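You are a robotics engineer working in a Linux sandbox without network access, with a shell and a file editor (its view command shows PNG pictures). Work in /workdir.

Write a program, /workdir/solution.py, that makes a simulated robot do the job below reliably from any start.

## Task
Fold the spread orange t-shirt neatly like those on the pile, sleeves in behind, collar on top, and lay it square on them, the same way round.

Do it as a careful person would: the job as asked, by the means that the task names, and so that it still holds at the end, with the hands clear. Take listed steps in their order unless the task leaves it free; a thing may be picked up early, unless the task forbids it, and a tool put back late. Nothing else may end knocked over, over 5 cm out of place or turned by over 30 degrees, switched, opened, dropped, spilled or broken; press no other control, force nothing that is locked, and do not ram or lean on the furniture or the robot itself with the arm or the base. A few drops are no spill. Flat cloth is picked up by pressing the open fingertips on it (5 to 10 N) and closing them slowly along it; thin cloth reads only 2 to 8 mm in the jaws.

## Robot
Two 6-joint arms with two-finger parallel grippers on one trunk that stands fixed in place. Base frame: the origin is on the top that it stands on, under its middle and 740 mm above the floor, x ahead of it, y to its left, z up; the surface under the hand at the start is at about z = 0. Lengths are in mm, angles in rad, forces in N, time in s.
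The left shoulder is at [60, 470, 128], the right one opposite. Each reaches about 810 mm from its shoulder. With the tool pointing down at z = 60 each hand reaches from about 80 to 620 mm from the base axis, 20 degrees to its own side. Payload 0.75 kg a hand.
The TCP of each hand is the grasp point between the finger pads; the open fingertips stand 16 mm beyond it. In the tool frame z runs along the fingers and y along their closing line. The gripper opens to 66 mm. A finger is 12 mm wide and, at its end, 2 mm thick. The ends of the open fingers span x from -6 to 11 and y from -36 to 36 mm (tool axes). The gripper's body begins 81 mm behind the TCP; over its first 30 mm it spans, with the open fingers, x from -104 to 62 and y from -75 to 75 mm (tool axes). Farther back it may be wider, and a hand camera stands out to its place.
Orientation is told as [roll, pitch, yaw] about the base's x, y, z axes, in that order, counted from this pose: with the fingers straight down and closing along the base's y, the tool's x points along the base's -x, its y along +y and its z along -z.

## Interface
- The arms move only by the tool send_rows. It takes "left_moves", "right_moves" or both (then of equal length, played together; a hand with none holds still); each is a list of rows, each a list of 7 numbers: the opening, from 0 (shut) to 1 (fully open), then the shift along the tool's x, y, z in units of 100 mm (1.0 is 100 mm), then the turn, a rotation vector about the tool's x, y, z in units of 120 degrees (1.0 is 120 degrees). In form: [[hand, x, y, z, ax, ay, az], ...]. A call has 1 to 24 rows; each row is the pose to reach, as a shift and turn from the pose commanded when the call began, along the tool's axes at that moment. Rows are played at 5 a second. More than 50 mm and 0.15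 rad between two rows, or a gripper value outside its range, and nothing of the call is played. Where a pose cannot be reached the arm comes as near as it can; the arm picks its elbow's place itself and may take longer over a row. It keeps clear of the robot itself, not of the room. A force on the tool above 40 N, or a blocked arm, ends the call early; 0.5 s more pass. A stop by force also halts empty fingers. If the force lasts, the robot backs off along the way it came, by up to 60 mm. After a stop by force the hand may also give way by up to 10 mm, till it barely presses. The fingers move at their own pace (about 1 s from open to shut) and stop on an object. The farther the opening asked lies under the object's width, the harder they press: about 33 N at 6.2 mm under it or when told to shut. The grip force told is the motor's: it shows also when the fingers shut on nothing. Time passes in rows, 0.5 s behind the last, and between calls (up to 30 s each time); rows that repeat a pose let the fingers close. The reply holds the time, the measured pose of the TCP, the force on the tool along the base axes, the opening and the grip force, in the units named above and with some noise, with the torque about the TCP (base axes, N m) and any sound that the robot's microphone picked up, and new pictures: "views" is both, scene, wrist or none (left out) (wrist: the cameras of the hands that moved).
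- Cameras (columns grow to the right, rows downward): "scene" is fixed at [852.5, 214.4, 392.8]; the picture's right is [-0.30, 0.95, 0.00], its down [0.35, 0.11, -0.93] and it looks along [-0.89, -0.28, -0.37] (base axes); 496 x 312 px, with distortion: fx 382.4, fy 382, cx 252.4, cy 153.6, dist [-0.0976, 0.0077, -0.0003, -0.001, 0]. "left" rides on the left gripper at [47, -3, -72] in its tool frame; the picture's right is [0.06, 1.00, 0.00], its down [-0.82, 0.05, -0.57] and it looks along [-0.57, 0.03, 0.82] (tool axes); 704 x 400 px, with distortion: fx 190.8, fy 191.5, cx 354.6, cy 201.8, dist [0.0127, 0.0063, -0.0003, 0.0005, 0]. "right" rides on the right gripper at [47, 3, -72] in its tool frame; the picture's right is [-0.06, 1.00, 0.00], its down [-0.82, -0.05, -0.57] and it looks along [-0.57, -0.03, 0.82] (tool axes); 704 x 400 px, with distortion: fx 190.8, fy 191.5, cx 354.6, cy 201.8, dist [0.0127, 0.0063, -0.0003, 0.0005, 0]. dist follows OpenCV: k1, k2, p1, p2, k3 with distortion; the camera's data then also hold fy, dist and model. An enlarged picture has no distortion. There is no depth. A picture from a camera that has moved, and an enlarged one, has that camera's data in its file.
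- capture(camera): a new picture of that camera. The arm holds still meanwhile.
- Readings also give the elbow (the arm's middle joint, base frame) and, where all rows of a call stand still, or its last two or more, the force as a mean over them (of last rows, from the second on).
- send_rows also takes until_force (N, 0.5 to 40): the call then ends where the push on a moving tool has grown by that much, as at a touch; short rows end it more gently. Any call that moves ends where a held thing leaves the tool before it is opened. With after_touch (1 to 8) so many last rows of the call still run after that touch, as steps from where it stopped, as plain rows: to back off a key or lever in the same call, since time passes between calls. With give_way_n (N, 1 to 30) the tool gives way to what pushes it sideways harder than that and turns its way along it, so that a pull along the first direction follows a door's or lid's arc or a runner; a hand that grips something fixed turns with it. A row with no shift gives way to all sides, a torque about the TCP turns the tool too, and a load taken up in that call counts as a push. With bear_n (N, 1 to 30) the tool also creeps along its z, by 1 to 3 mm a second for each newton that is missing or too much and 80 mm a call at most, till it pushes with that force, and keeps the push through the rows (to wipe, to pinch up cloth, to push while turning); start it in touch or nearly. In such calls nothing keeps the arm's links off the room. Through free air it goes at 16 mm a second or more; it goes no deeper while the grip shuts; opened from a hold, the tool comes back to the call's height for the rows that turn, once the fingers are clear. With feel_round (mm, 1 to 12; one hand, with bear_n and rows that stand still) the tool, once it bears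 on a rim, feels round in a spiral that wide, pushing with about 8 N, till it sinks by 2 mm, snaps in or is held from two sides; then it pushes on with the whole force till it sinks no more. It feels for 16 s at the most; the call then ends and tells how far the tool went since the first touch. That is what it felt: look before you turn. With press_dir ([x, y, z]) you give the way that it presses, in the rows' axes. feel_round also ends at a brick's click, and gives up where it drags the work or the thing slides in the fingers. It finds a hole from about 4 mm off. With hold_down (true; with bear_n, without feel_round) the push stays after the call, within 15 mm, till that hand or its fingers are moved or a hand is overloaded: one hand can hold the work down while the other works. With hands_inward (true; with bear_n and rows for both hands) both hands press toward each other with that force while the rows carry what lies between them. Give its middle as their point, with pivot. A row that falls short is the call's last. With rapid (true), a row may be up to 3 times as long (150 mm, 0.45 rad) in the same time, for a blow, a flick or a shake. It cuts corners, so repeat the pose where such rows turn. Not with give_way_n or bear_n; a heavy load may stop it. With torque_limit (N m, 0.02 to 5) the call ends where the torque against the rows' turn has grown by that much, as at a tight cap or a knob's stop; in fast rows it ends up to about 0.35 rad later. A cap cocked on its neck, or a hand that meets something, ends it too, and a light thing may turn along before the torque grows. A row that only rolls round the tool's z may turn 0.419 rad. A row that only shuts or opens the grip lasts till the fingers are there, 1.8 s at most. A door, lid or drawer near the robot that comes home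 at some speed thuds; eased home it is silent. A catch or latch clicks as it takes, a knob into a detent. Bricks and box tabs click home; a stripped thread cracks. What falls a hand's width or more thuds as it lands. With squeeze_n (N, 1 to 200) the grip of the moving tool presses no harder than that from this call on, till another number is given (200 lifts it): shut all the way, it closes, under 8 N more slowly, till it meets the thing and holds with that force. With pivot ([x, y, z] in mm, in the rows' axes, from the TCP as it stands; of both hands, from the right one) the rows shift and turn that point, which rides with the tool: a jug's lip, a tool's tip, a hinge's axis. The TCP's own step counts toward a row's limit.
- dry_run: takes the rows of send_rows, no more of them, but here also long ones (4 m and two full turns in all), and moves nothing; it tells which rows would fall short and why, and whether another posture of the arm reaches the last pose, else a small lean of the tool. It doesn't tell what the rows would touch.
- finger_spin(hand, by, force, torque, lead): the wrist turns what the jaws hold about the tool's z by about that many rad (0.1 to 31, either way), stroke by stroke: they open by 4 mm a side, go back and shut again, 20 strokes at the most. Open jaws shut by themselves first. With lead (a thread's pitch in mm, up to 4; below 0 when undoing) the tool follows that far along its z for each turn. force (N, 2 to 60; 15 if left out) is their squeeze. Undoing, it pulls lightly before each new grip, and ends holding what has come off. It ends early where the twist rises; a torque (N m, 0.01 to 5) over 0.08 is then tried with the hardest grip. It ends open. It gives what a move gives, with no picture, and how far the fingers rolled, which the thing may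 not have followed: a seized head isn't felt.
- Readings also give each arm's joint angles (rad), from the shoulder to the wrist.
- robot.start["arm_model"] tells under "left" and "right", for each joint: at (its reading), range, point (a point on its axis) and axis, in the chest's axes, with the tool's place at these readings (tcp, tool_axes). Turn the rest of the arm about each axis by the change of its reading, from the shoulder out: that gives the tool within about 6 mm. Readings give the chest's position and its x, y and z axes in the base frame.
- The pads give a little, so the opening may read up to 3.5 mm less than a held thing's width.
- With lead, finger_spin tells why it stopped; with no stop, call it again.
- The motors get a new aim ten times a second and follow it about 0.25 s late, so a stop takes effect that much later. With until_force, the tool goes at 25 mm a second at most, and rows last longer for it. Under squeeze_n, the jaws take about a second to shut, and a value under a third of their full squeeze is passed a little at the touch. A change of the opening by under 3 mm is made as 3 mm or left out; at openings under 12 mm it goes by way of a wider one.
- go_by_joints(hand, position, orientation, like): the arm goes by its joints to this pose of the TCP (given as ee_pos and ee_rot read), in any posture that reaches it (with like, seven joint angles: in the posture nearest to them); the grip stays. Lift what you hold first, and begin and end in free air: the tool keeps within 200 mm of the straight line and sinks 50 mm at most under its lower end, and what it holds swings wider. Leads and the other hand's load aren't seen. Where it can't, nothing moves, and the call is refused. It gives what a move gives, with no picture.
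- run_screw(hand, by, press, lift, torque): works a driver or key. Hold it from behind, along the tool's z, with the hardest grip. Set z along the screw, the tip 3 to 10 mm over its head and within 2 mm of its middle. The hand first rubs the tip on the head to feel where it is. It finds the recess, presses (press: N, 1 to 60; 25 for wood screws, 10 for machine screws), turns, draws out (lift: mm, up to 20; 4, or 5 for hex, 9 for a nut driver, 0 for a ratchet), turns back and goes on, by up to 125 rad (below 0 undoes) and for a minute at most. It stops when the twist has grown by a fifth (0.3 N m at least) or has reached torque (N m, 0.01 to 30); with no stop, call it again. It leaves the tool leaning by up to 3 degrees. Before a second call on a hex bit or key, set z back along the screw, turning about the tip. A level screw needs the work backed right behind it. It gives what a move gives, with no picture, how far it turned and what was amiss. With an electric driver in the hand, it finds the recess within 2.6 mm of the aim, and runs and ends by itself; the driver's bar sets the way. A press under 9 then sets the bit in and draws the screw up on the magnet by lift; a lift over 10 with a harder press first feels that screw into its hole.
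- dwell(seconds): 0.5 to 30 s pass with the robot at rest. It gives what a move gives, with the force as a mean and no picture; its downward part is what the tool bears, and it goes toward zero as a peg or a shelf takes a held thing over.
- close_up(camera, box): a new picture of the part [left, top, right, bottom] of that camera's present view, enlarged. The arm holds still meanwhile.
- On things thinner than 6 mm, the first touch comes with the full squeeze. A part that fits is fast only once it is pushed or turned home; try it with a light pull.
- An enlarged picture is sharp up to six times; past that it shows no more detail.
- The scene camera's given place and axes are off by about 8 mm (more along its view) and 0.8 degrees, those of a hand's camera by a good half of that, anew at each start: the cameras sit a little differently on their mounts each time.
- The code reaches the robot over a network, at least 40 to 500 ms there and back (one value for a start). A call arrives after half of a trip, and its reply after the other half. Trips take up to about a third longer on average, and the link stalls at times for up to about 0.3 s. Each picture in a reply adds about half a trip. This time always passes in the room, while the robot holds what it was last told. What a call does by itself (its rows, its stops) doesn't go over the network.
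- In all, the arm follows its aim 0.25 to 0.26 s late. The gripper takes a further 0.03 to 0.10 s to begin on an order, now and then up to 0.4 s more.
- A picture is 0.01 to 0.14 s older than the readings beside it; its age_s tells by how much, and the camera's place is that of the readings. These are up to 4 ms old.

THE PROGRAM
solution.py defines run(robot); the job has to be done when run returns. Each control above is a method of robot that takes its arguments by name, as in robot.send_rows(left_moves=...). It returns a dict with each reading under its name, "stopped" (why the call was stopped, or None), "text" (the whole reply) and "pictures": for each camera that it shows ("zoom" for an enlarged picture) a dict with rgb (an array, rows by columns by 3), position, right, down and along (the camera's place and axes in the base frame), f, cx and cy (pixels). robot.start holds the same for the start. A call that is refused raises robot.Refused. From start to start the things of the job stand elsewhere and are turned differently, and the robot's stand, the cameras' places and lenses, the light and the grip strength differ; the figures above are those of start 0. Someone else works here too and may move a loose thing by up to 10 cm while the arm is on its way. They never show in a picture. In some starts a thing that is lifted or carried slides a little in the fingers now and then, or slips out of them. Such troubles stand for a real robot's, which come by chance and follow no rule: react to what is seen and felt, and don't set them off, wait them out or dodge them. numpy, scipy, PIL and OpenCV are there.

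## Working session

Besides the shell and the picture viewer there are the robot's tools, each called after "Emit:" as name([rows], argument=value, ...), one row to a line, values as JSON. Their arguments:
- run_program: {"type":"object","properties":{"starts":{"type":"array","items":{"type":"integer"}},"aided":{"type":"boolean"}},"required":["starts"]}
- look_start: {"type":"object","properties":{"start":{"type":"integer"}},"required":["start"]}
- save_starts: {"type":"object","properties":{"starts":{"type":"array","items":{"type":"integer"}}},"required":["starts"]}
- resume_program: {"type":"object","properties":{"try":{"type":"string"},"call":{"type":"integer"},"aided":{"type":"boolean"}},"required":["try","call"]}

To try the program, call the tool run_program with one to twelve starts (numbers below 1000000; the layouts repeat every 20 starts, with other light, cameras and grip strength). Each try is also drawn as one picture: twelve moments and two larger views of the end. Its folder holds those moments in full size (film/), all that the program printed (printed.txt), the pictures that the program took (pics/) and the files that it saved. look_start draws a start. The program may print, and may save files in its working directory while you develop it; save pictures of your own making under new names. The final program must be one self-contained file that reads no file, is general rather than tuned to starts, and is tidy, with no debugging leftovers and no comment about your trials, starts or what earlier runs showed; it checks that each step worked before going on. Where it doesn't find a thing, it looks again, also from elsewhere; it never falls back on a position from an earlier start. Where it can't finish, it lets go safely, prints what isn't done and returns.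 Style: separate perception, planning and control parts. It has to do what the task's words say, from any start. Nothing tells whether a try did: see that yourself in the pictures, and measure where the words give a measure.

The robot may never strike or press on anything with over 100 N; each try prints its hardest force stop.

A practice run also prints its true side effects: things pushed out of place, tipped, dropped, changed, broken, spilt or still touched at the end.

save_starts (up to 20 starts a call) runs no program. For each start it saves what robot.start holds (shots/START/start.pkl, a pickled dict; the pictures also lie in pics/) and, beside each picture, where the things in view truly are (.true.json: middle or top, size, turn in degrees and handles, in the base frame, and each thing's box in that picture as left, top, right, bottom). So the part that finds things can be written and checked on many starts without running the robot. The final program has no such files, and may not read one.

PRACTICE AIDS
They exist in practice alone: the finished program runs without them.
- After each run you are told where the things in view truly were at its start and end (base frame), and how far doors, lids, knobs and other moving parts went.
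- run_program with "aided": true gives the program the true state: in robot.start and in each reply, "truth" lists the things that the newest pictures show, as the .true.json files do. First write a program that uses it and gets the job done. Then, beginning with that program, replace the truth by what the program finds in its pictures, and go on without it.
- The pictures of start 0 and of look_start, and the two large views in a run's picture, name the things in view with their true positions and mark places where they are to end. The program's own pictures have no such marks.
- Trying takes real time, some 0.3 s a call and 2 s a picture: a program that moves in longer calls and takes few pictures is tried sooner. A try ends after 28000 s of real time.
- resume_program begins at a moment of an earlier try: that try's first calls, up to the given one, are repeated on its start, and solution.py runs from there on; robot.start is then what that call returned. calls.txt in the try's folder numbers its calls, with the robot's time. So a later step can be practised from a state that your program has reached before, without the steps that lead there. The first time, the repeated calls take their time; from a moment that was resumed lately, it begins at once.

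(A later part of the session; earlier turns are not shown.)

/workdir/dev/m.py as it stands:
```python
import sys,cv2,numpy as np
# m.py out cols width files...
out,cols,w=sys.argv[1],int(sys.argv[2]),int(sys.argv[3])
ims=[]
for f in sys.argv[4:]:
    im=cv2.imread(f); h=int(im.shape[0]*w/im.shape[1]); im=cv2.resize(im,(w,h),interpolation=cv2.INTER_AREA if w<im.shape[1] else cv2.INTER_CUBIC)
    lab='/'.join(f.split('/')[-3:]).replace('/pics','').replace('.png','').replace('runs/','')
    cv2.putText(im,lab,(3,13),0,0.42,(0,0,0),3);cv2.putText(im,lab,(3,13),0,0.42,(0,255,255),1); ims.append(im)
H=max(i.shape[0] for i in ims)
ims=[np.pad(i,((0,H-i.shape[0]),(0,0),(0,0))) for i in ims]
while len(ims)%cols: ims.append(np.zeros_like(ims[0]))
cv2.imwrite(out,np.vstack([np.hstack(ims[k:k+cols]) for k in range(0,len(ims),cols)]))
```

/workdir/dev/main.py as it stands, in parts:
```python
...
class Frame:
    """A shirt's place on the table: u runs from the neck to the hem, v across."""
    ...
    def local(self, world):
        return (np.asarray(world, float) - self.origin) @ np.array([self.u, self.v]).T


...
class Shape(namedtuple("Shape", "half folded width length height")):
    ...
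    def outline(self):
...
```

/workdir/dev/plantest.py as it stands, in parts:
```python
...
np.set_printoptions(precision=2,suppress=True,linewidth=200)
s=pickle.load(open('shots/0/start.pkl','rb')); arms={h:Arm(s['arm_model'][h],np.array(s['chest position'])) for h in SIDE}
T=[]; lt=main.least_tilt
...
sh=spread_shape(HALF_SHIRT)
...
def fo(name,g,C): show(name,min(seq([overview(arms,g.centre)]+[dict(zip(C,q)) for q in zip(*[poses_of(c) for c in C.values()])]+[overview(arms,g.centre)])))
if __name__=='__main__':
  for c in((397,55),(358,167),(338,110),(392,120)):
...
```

Emit:
run_program(starts=[0,1,2,3,4,5,7,8,11,14,17,18], aided=true)

```text
start 0: the program ran to its end; ended at 93 s after 33 calls; force stops 0; side effects: none; picture: runs/022_start0/film.png
truly, at the start (base frame, mm): orange t-shirt middle [374.0, 69.0, 2.0], its own corners (two of the hem, then the upper outer ends) [[608.0, 232.0, 2.0], [603.0, -101.0, 2.0], [255.0, -181.0, 3.0], [263.0, 323.0, 3.0]], the middle of its top edge [171.0, 72.0, 2.0], 100% lying open; folded orange t-shirt middle [437.0, -347.0, 31.0], turned 91.0 degrees; folded orange t-shirt middle [439.0, -350.0, 10.0], turned 89.0 degrees
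truly, at the end (base frame, mm): orange t-shirt middle [315.0, 73.0, 3.0], its own corners (two of the hem, then the upper outer ends) [[498.0, -130.0, 2.0], [190.0, -165.0, 2.0], [104.0, 186.0, 1.0], [554.0, 189.0, 2.0]], the middle of its top edge [300.0, 268.0, 2.0], 97% lying open; folded orange t-shirt middle [437.0, -347.0, 31.0], turned 91.0 degrees; folded orange t-shirt middle [439.0, -350.0, 10.0], turned 89.0 degrees
ide
    self.fold_side(-1)
    ~~~~~~~~~~~~~~^^^^
  File "solution.py", line 803, in fold_side
    raise Trouble("the side could not be picked up")
<run_path>.Trouble: the side could not be picked up

start 1: the program ran to its end; ended at 95 s after 34 calls; force stops 0; side effects: none; picture: runs/022_start1/film.png
truly, at the start (base frame, mm): orange t-shirt middle [364.0, 116.0, 2.0], its own corners (two of the hem, then the upper outer ends) [[574.0, 309.0, 2.0], [613.0, -22.0, 2.0], [280.0, -147.0, 3.0], [220.0, 354.0, 3.0]], the middle of its top edge [163.0, 93.0, 2.0], 100% lying open; folded orange t-shirt middle [437.0, -297.0, 31.0], turned 91.0 degrees; folded orange t-shirt middle [439.0, -300.0, 10.0], turned 89.0 degrees
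truly, at the end (base frame, mm): orange t-shirt middle [327.0, 64.0, 3.0], its own corners (two of the hem, then the upper outer ends) [[513.0, -138.0, 2.0], [194.0, -173.0, 2.0], [105.0, 175.0, 3.0], [567.0, 181.0, 2.0]], the middle of its top edge [312.0, 258.0, 2.0], 99% lying open; folded orange t-shirt middle [437.0, -297.0, 31.0], turned 91.0 degrees; folded orange t-shirt middle [439.0, -300.0, 10.0], turned 89.0 degrees
ide
    self.fold_side(-1)
    ~~~~~~~~~~~~~~^^^^
  File "solution.py", line 803, in fold_side
    raise Trouble("the side could not be picked up")
<run_path>.Trouble: the side could not be picked up

start 2: the program ran to its end; ended at 117 s after 44 calls; force stops 0; side effects: none; picture: runs/022_start2/film.png
truly, at the start (base frame, mm): orange t-shirt middle [356.0, 129.0, 2.0], its own corners (two of the hem, then the upper outer ends) [[594.0, 286.0, 2.0], [580.0, -47.0, 2.0], [231.0, -118.0, 3.0], [252.0, 386.0, 3.0]], the middle of its top edge [153.0, 138.0, 2.0], 100% lying open; folded orange t-shirt middle [437.0, -297.0, 31.0], turned 91.0 degrees; folded orange t-shirt middle [439.0, -300.0, 10.0], turned 89.0 degrees
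truly, at the end (base frame, mm): orange t-shirt middle [373.0, -7.0, 7.0], its own corners (two of the hem, then the upper outer ends) [[154.0, -38.0, 13.0], [147.0, 25.0, 14.0], [490.0, -40.0, 12.0], [469.0, 12.0, 21.0]], the middle of its top edge [572.0, -5.0, 2.0], 55% lying open; folded orange t-shirt middle [437.0, -297.0, 31.0], turned 91.0 degrees; folded orange t-shirt middle [439.0, -300.0, 10.0], turned 89.0 degrees
^^^^^^^^^^^^^^^^^^^^^^^^^^^^^^^^^^^^^^^^
  File "solution.py", line 416, in least_tilt
    raise Trouble("the cloth is out of the arms' reach")
<run_path>.Trouble: the cloth is out of the arms' reach

start 3: the program ran to its end; ended at 120 s after 44 calls; force stops 0; side effects: none; picture: runs/022_start3/film.png
truly, at the start (base frame, mm): orange t-shirt middle [341.0, 117.0, 2.0], its own corners (two of the hem, then the upper outer ends) [[577.0, 278.0, 2.0], [568.0, -55.0, 2.0], [219.0, -132.0, 3.0], [233.0, 372.0, 3.0]], the middle of its top edge [138.0, 122.0, 2.0], 100% lying open; folded orange t-shirt middle [437.0, -297.0, 31.0], turned 91.0 degrees; folded orange t-shirt middle [439.0, -300.0, 10.0], turned 89.0 degrees
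truly, at the end (base frame, mm): orange t-shirt middle [377.0, -12.0, 8.0], its own corners (two of the hem, then the upper outer ends) [[183.0, -37.0, 15.0], [155.0, 16.0, 17.0], [496.0, -53.0, 13.0], [451.0, 4.0, 31.0]], the middle of its top edge [571.0, -11.0, 2.0], 51% lying open; folded orange t-shirt middle [437.0, -297.0, 31.0], turned 91.0 degrees; folded orange t-shirt middle [439.0, -300.0, 10.0], turned 89.0 degrees
^^^^^^^^^^^^^^^^^^^^^^^^^^^^^^^^^^^^^^^^
  File "solution.py", line 416, in least_tilt
    raise Trouble("the cloth is out of the arms' reach")
<run_path>.Trouble: the cloth is out of the arms' reach

start 4: the program ran to its end; ended at 90 s after 29 calls; force stops 0; side effects: none; picture: runs/022_start4/film.png
truly, at the start (base frame, mm): orange t-shirt middle [351.0, 167.0, 2.0], its own corners (two of the hem, then the upper outer ends) [[605.0, 296.0, 2.0], [554.0, -33.0, 2.0], [198.0, -65.0, 3.0], [277.0, 434.0, 3.0]], the middle of its top edge [151.0, 198.0, 2.0], 100% lying open; folded orange t-shirt middle [437.0, -297.0, 31.0], turned 91.0 degrees; folded orange t-shirt middle [439.0, -300.0, 10.0], turned 89.0 degrees
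truly, at the end (base frame, mm): orange t-shirt middle [361.0, 76.0, 5.0], its own corners (two of the hem, then the upper outer ends) [[552.0, -83.0, 2.0], [356.0, -134.0, 18.0], [318.0, 199.0, 28.0], [563.0, 183.0, 2.0]], the middle of its top edge [306.0, 256.0, 2.0], 74% lying open; folded orange t-shirt middle [437.0, -297.0, 31.0], turned 91.0 degrees; folded orange t-shirt middle [439.0, -300.0, 10.0], turned 89.0 degrees
^^^^^^^^^^^^^^^^^^^^^^^^^^^^^^^^^^^^^^^^
  File "solution.py", line 416, in least_tilt
    raise Trouble("the cloth is out of the arms' reach")
<run_path>.Trouble: the cloth is out of the arms' reach

start 5: the program ran to its end; ended at 111 s after 39 calls; force stops 0; side effects: none; picture: runs/022_start5/film.png
truly, at the start (base frame, mm): orange t-shirt middle [352.0, 139.0, 2.0], its own corners (two of the hem, then the upper outer ends) [[577.0, 314.0, 2.0], [590.0, -18.0, 2.0], [247.0, -118.0, 3.0], [227.0, 386.0, 3.0]], the middle of its top edge [149.0, 131.0, 2.0], 100% lying open; folded orange t-shirt middle [437.0, -297.0, 31.0], turned 91.0 degrees; folded orange t-shirt middle [439.0, -300.0, 10.0], turned 89.0 degrees
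truly, at the end (base frame, mm): orange t-shirt middle [381.0, -12.0, 7.0], its own corners (two of the hem, then the upper outer ends) [[161.0, -45.0, 13.0], [153.0, 14.0, 15.0], [493.0, -40.0, 17.0], [485.0, 5.0, 24.0]], the middle of its top edge [582.0, -1.0, 2.0], 53% lying open; folded orange t-shirt middle [437.0, -297.0, 31.0], turned 91.0 degrees; folded orange t-shirt middle [439.0, -300.0, 10.0], turned 89.0 degrees
^^^^^^^^^^^^^^^^^^^^^^^^^^^^^^^^^^^^^^^^
  File "solution.py", line 416, in least_tilt
    raise Trouble("the cloth is out of the arms' reach")
<run_path>.Trouble: the cloth is out of the arms' reach

start 7: the program ran to its end; ended at 115 s after 34 calls; force stops 0; side effects: none; picture: runs/022_start7/film.png
truly, at the start (base frame, mm): orange t-shirt middle [333.0, 154.0, 2.0], its own corners (two of the hem, then the upper outer ends) [[542.0, 348.0, 2.0], [583.0, 17.0, 2.0], [250.0, -110.0, 3.0], [188.0, 391.0, 3.0]], the middle of its top edge [132.0, 130.0, 2.0], 100% lying open; folded orange t-shirt middle [437.0, -297.0, 31.0], turned 91.0 degrees; folded orange t-shirt middle [439.0, -300.0, 10.0], turned 89.0 degrees
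truly, at the end (base frame, mm): orange t-shirt middle [331.0, 76.0, 4.0], its own corners (two of the hem, then the upper outer ends) [[537.0, -86.0, 2.0], [220.0, -168.0, 3.0], [129.0, 183.0, 6.0], [563.0, 184.0, 2.0]], the middle of its top edge [307.0, 261.0, 2.0], 92% lying open; folded orange t-shirt middle [437.0, -297.0, 31.0], turned 91.0 degrees; folded orange t-shirt middle [439.0, -300.0, 10.0], turned 89.0 degrees
ide
    self.fold_side(-1)
    ~~~~~~~~~~~~~~^^^^
  File "solution.py", line 803, in fold_side
    raise Trouble("the side could not be picked up")
<run_path>.Trouble: the side could not be picked up

start 8: the program ran to its end; ended at 132 s after 45 calls; force stops 0; side effects: none; picture: runs/022_start8/film.png
truly, at the start (base frame, mm): orange t-shirt middle [385.0, 120.0, 2.0], its own corners (two of the hem, then the upper outer ends) [[611.0, 294.0, 2.0], [622.0, -39.0, 2.0], [278.0, -136.0, 3.0], [262.0, 368.0, 3.0]], the middle of its top edge [182.0, 113.0, 2.0], 100% lying open; folded orange t-shirt middle [437.0, -297.0, 31.0], turned 91.0 degrees; folded orange t-shirt middle [439.0, -300.0, 10.0], turned 89.0 degrees
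truly, at the end (base frame, mm): orange t-shirt middle [377.0, 0.0, 7.0], its own corners (two of the hem, then the upper outer ends) [[166.0, -42.0, 17.0], [143.0, 43.0, 15.0], [476.0, -6.0, 16.0], [461.0, 16.0, 30.0]], the middle of its top edge [573.0, 27.0, 2.0], 54% lying open; folded orange t-shirt middle [437.0, -297.0, 31.0], turned 91.0 degrees; folded orange t-shirt middle [439.0, -300.0, 10.0], turned 89.0 degrees
^^^^^^^^^^^^^^^^^^^^^^^^^^^^^^^^^^^^^^^^
  File "solution.py", line 416, in least_tilt
    raise Trouble("the cloth is out of the arms' reach")
<run_path>.Trouble: the cloth is out of the arms' reach

start 11: the program ran to its end; ended at 94 s after 34 calls; force stops 0; side effects: none; picture: runs/022_start11/film.png
truly, at the start (base frame, mm): orange t-shirt middle [345.0, 103.0, 2.0], its own corners (two of the hem, then the upper outer ends) [[572.0, 276.0, 2.0], [581.0, -57.0, 2.0], [237.0, -153.0, 3.0], [223.0, 352.0, 3.0]], the middle of its top edge [142.0, 97.0, 2.0], 100% lying open; folded orange t-shirt middle [437.0, -297.0, 31.0], turned 91.0 degrees; folded orange t-shirt middle [439.0, -300.0, 10.0], turned 89.0 degrees
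truly, at the end (base frame, mm): orange t-shirt middle [329.0, 68.0, 3.0], its own corners (two of the hem, then the upper outer ends) [[515.0, -132.0, 2.0], [212.0, -168.0, 2.0], [99.0, 172.0, 1.0], [569.0, 185.0, 2.0]], the middle of its top edge [313.0, 262.0, 2.0], 98% lying open; folded orange t-shirt middle [437.0, -297.0, 31.0], turned 91.0 degrees; folded orange t-shirt middle [439.0, -300.0, 10.0], turned 89.0 degrees
ide
    self.fold_side(-1)
    ~~~~~~~~~~~~~~^^^^
  File "solution.py", line 803, in fold_side
    raise Trouble("the side could not be picked up")
<run_path>.Trouble: the side could not be picked up

start 14: the program ran to its end; ended at 103 s after 38 calls; force stops 0; side effects: none; picture: runs/022_start14/film.png
truly, at the start (base frame, mm): orange t-shirt middle [367.0, 160.0, 2.0], its own corners (two of the hem, then the upper outer ends) [[615.0, 300.0, 2.0], [579.0, -31.0, 2.0], [225.0, -79.0, 3.0], [281.0, 423.0, 3.0]], the middle of its top edge [165.0, 182.0, 2.0], 100% lying open; folded orange t-shirt middle [437.0, -297.0, 31.0], turned 91.0 degrees; folded orange t-shirt middle [439.0, -300.0, 10.0], turned 89.0 degrees
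truly, at the end (base frame, mm): orange t-shirt middle [375.0, -6.0, 7.0], its own corners (two of the hem, then the upper outer ends) [[156.0, -38.0, 16.0], [148.0, 17.0, 15.0], [476.0, -34.0, 20.0], [479.0, 29.0, 34.0]], the middle of its top edge [575.0, 8.0, 2.0], 53% lying open; folded orange t-shirt middle [437.0, -297.0, 31.0], turned 91.0 degrees; folded orange t-shirt middle [439.0, -300.0, 10.0], turned 89.0 degrees
^^^^^^^^^^^^^^^^^^^^^^^^^^^^^^^^^^^^^^^^
  File "solution.py", line 416, in least_tilt
    raise Trouble("the cloth is out of the arms' reach")
<run_path>.Trouble: the cloth is out of the arms' reach

start 17: the program ran to its end; ended at 121 s after 43 calls; force stops 0; side effects: none; picture: runs/022_start17/film.png
truly, at the start (base frame, mm): orange t-shirt middle [362.0, 118.0, 2.0], its own corners (two of the hem, then the upper outer ends) [[609.0, 259.0, 2.0], [575.0, -72.0, 2.0], [222.0, -122.0, 3.0], [274.0, 380.0, 3.0]], the middle of its top edge [160.0, 138.0, 2.0], 100% lying open; folded orange t-shirt middle [437.0, -297.0, 31.0], turned 91.0 degrees; folded orange t-shirt middle [439.0, -300.0, 10.0], turned 89.0 degrees
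truly, at the end (base frame, mm): orange t-shirt middle [371.0, -2.0, 7.0], its own corners (two of the hem, then the upper outer ends) [[161.0, -14.0, 13.0], [146.0, 29.0, 13.0], [476.0, -25.0, 18.0], [468.0, 44.0, 22.0]], the middle of its top edge [568.0, 10.0, 2.0], 51% lying open; folded orange t-shirt middle [437.0, -297.0, 31.0], turned 91.0 degrees; folded orange t-shirt middle [439.0, -300.0, 10.0], turned 89.0 degrees
^^^^^^^^^^^^^^^^^^^^^^^^^^^^^^^^^^^^^^^^
  File "solution.py", line 416, in least_tilt
    raise Trouble("the cloth is out of the arms' reach")
<run_path>.Trouble: the cloth is out of the arms' reach

start 18: the program ran to its end; ended at 96 s after 29 calls; force stops 0; side effects: none; picture: runs/022_start18/film.png
truly, at the start (base frame, mm): orange t-shirt middle [374.0, 144.0, 2.0], its own corners (two of the hem, then the upper outer ends) [[609.0, 306.0, 2.0], [602.0, -27.0, 2.0], [254.0, -106.0, 3.0], [264.0, 399.0, 3.0]], the middle of its top edge [171.0, 148.0, 2.0], 100% lying open; folded orange t-shirt middle [437.0, -297.0, 31.0], turned 91.0 degrees; folded orange t-shirt middle [439.0, -300.0, 10.0], turned 89.0 degrees
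truly, at the end (base frame, mm): orange t-shirt middle [336.0, 81.0, 4.0], its own corners (two of the hem, then the upper outer ends) [[555.0, -57.0, 2.0], [247.0, -162.0, 3.0], [89.0, 152.0, 3.0], [561.0, 193.0, 2.0]], the middle of its top edge [304.0, 260.0, 2.0], 92% lying open; folded orange t-shirt middle [437.0, -297.0, 31.0], turned 91.0 degrees; folded orange t-shirt middle [439.0, -300.0, 10.0], turned 89.0 degrees
ide
    self.fold_side(-1)
    ~~~~~~~~~~~~~~^^^^
  File "solution.py", line 803, in fold_side
    raise Trouble("the side could not be picked up")
<run_path>.Trouble: the side could not be picked up
```

```bash
cd /workdir; cat > dev/sum.py <<'E'
import sys,glob,re,pickle,numpy as np
for d in sorted(glob.glob('/workdir/runs/'+sys.argv[1]+'*'),key=lambda d:int(d.split('start')[1])):
    L=open(d+'/log.txt').read(); out=[d.split('start')[1].rjust(4)]
    for part in L.split('== ')[1:]:
        name=part.split()[0]
        if name in('survey',): continue
        m=re.findall(r'measure c (\[.*?\]).* a (\S+) WLH \[(.*?)\] misfit (\S+)',part); tz=re.findall(r"top_z': (\d+)",part)
        gaps=re.findall(r' 1[0-9] P .*gap (\d\.\d) ',part)
        if name=='find_pile': m=m[:1]
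        s=''.join(w[0] for w in name.split('_'))+':'
        if m:
            W=np.round([float(x) for x in m[-1][2].split()]).astype(int)
            s+={'turn_across':'','fold_near_side':f'{W[0]}','fold_far_side':f'{W[0]}','turn_lengthwise':''}.get(name,'x'.join(map(str,W)))+f' m{float(m[-1][3]):.0f}'+('*'*(len(m)-1))
        if tz and name!='find_pile': s+=f' z{tz[-1]}'
        if gaps: s+=' g'+','.join(gaps)
        if 'False' in part: s+=' MOVED'
        out.append(s)
    if 'Traceback' in L: out.append(L.strip().split('\n')[-1][-60:])
    print('|'.join(out))
E
python3 dev/sum.py 022; f=""; for s in 0 1 2 3 4 5 7 8 11 14 17 18; do f="$f $(ls runs/022_start$s/pics/*zoom*.png | head -4 | tail -1)"; done; python3 dev/m.py /tmp/a.png 4 450 $f
```

```text
   0|fp:183x220x24 m7|ta: m30 z22|fns:331 m31** g3.2,0.0,2.9,0.0,4.2,0.0|<run_path>.Trouble: the side could not be picked up
   1|fp:171x209x50 m12|ta: m31 z25|fns:333 m25** g4.3,0.0,4.7,0.0,3.1,0.0|<run_path>.Trouble: the side could not be picked up
   2|fp:169x206x53 m9|ta: m33 z24|fns:187 m10* z23 g2.9,0.0,3.2,1.8|ffs:190 m6 z41 g2.9,3.2|tl: m9 z34|fih:|<run_path>.Trouble: the cloth is out of the arms' reach
   3|fp:172x208x46 m18|ta: m52 z31|fns:188 m21* z29 g4.1,0.0,5.2,3.0|ffs:185 m19 z58 g2.6,4.4|tl: m13 z56|fih:|<run_path>.Trouble: the cloth is out of the arms' reach
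   4|fp:171x207x51 m12|ta: m50 z28|fns:179 m30* z29 g3.0,0.0,3.3,2.2|ffs:|<run_path>.Trouble: the cloth is out of the arms' reach
   5|fp:170x209x53 m12|ta: m22 z23|fns:184 m6 z28 g3.1,2.4|ffs:184 m5 z28 g2.8,2.8|tl: m4 z29|fih:|<run_path>.Trouble: the cloth is out of the arms' reach
   7|fp:172x213x48 m12|ta: m51 z29|fns:332 m54** g3.9,0.0,4.1,0.0,5.3,0.0|<run_path>.Trouble: the side could not be picked up
   8|fp:175x215x40 m12|ta: m40 z31|fns:202 m10* z31 g4.5,0.0,4.5,1.4|ffs:196 m5 z46 g3.1,4.2|tl: m19 z37|fih:|<run_path>.Trouble: the cloth is out of the arms' reach
  11|fp:174x214x40 m11|ta: m33 z23|fns:331 m28** g4.6,0.0,3.3,0.0,3.0,0.0|<run_path>.Trouble: the side could not be picked up
  14|fp:179x220x32 m12|ta: m14 z23|fns:184 m6 z27 g4.4,2.6|ffs:185 m5 z35 g2.2,5.9|tl: m5 z34|fih:|<run_path>.Trouble: the cloth is out of the arms' reach
  17|fp:168x208x54 m11|ta: m27 z23|fns:188 m10 z29 g3.2,2.4|ffs:184 m5 z35 g4.0,2.8|tl: m6* z31|fih:|<run_path>.Trouble: the cloth is out of the arms' reach
  18|fp:176x213x39 m17|ta: m60 z27|fns:332 m65** g3.1,0.0,4.2,0.0 MOVED|<run_path>.Trouble: the side could not be picked upls: cannot access 'runs/022_start0/pics/*zoom*.png': No such file or directory
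ls: cannot access 'runs/022_start1/pics/*zoom*.png': No such file or directory
ls: cannot access 'runs/022_start7/pics/*zoom*.png': No such file or directory
ls: cannot access 'runs/022_start11/pics/*zoom*.png': No such file or directory
ls: cannot access 'runs/022_start18/pics/*zoom*.png': No such file or directory
```

View /tmp/a.png

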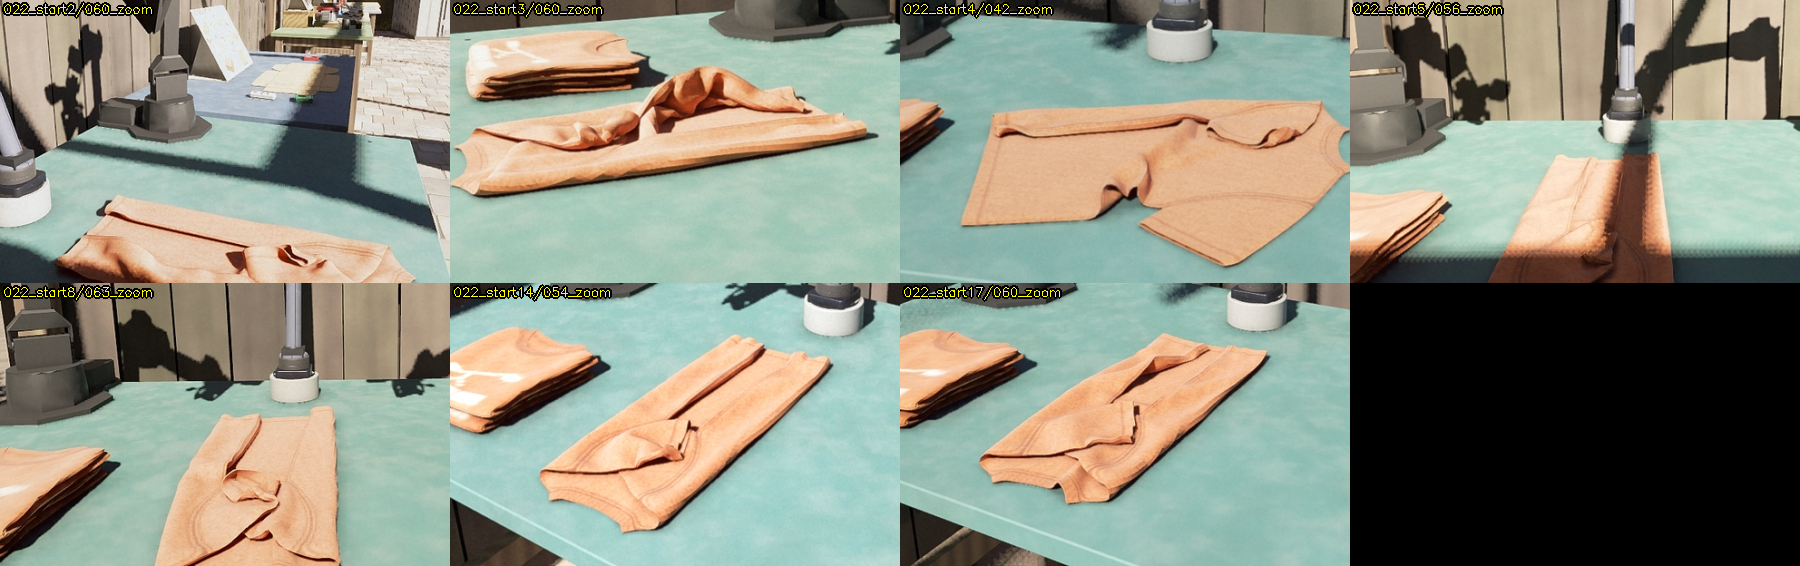

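```bash
cd /workdir; cat > dev/fem.py <<'E'
from plantest import *
import scipy.sparse as sp
from scipy.ndimage import gaussian_filter
h=18.; o=sh.outline()
us=np.arange(-18,450,h); vs=np.arange(-270,271,h)
cells=[(i,j) for i in range(len(us)-1) for j in range(len(vs)-1) if cv2.pointPolygonTest(o.astype(np.float32),(us[i]+h/2,vs[j]+h/2),False)>0]
ids={}; EL=np.array([[ids.setdefault((i+a,j+b),len(ids)) for a,b in((0,0),(1,0),(1,1),(0,1))] for i,j in cells])
X=np.array([(us[i],vs[j]) for i,j in ids]); N=len(X); C=X[EL].mean(1)
nu=.2; D=np.array([[1,nu,0],[nu,1,0],[0,0,(1-nu)/2*.7]])
def Bm(a,b):
    dx=np.array([-(1-b),1-b,1+b,-(1+b)])/2/h; dy=np.array([-(1-a),-(1+a),1+a,1-a])/2/h
    B=np.zeros((3,8)); B[0,::2]=dx; B[1,1::2]=dy; B[2,::2]=dy; B[2,1::2]=dx; return B
Ke=sum(Bm(a,b).T@D@Bm(a,b) for a in(-.577,.577) for b in(-.577,.577))*h*h/4
DO=np.dstack([2*EL,2*EL+1]).reshape(-1,8); K=np.zeros((2*N,2*N)); A=np.bincount(EL.ravel())/4/len(EL)
for d in DO: K[np.ix_(d,d)]+=Ke
Rg=np.zeros((2*N,3)); Rg[::2,0]=1; Rg[1::2,1]=1; Rg[::2,2]=-X[:,1]/200; Rg[1::2,2]=X[:,0]/200
Ki=np.linalg.pinv(K,1e-9,hermitian=True)
W=np.exp(-((C[:,None]-C)**2).sum(2)/2/22**2); W/=W.sum(1,keepdims=True); DB=D@Bm(0,0)
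def stress(con,vel,omega,tension=0.0):
    # vel: velocity of the middle in shirt axes; contacts pull with forces (and share torque by springs)
    r=X-sh.middle; V=vel+omega*np.c_[-r[:,1],r[:,0]]; f=(-V/(np.linalg.norm(V,axis=1,keepdims=True)+5)*A[:,None]).ravel()
    P=[]
    for c in con:
        w=np.exp(-((X-c)**2).sum(1)/2/20**2); w/=w.sum(); p=np.zeros((2*N,2)); p[::2,0]=w; p[1::2,1]=w; P.append(p)
    P=np.hstack(P); F=np.linalg.lstsq(Rg.T@P,-Rg.T@f,rcond=None)[0]
    d=np.subtract(con[0],con[1]); d=d/np.linalg.norm(d); F=F+tension*np.r_[d,-d]
    S=W@((Ki@(f+P@F))[DO]@DB.T); s2=-((S[:,0]+S[:,1])/2-np.hypot((S[:,0]-S[:,1])/2,S[:,2]))*1000
    return np.sort(s2)[-25:].mean(),C[s2.argmax()]
def worst(con,c0,c1,a0,a1,n=3):
    return [stress(con,Frame((0,0),a).local(np.subtract(c1,c0)),a1-a0) for a in np.linspace(a0,a1,n)]
if __name__=='__main__':
  for con in(((130,120),(280,-120)),((190,130),(162,-130)),((300,130),(100,-130)),((380,130),(60,-130)),((70,130),(380,-130)),((100,200),(380,-130)),((100,200),(110,-200)),((50,0),(390,0)),((100,150),(330,-130))):
    for c0 in((381,69),(358,167)): print(con,c0,[(round(float(s),2),p.tolist()) for s,p in worst(con,c0,(320,60),0,-np.pi/2)])
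E
cd dev; sed -i "s#'shots/0#'/workdir/shots/0#" plantest.py; time python3 fem.py
```

```text
((130, 120), (280, -120)) (381, 69) [(2.35, [225.0, -153.0]), (2.29, [225.0, -153.0]), (2.08, [207.0, -153.0])]
((130, 120), (280, -120)) (358, 167) [(2.32, [207.0, -153.0]), (1.97, [207.0, -153.0]), (2.12, [171.0, 117.0])]
((190, 130), (162, -130)) (381, 69) [(1.95, [243.0, 135.0]), (2.07, [243.0, 135.0]), (2.34, [243.0, 135.0])]
((190, 130), (162, -130)) (358, 167) [(2.11, [225.0, 117.0]), (2.57, [243.0, 135.0]), (2.68, [243.0, 135.0])]
((300, 130), (100, -130)) (381, 69) [(1.71, [81.0, -81.0]), (1.8, [315.0, 99.0]), (1.94, [315.0, 99.0])]
((300, 130), (100, -130)) (358, 167) [(2.04, [315.0, 99.0]), (2.19, [315.0, 99.0]), (1.95, [315.0, 99.0])]
((380, 130), (60, -130)) (381, 69) [(1.96, [405.0, 81.0]), (2.2, [405.0, 81.0]), (2.46, [423.0, 63.0])]
((380, 130), (60, -130)) (358, 167) [(2.58, [405.0, 81.0]), (2.81, [423.0, 63.0]), (2.49, [423.0, 63.0])]
((70, 130), (380, -130)) (381, 69) [(3.02, [315.0, -153.0]), (2.97, [297.0, -153.0]), (2.54, [297.0, -153.0])]
((70, 130), (380, -130)) (358, 167) [(3.15, [297.0, -153.0]), (2.25, [261.0, -153.0]), (1.67, [117.0, 135.0])]
((100, 200), (380, -130)) (381, 69) [(3.21, [315.0, -153.0]), (3.05, [315.0, -153.0]), (2.5, [297.0, -153.0])]
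((100, 200), (380, -130)) (358, 167) [(3.16, [297.0, -153.0]), (2.19, [279.0, -153.0]), (2.62, [189.0, 153.0])]
((100, 200), (110, -200)) (381, 69) [(2.84, [189.0, 153.0]), (3.22, [189.0, 153.0]), (3.87, [189.0, 153.0])]
((100, 200), (110, -200)) (358, 167) [(3.41, [189.0, 153.0]), (4.46, [189.0, 153.0]), (4.71, [189.0, 153.0])]
((50, 0), (390, 0)) (381, 69) [(1.57, [369.0, -45.0]), (1.69, [369.0, -45.0]), (1.62, [369.0, -45.0])]
((50, 0), (390, 0)) (358, 167) [(1.92, [369.0, -45.0]), (1.7, [369.0, -45.0]), (1.32, [369.0, -45.0])]
((100, 150), (330, -130)) (381, 69) [(2.63, [261.0, -153.0]), (2.55, [261.0, -153.0]), (2.17, [243.0, -153.0])]
((100, 150), (330, -130)) (358, 167) [(2.65, [243.0, -153.0]), (1.93, [225.0, -153.0]), (2.15, [189.0, 153.0])]
real	0m1.120s
user	0m1.281s
sys	0m0.181s
```

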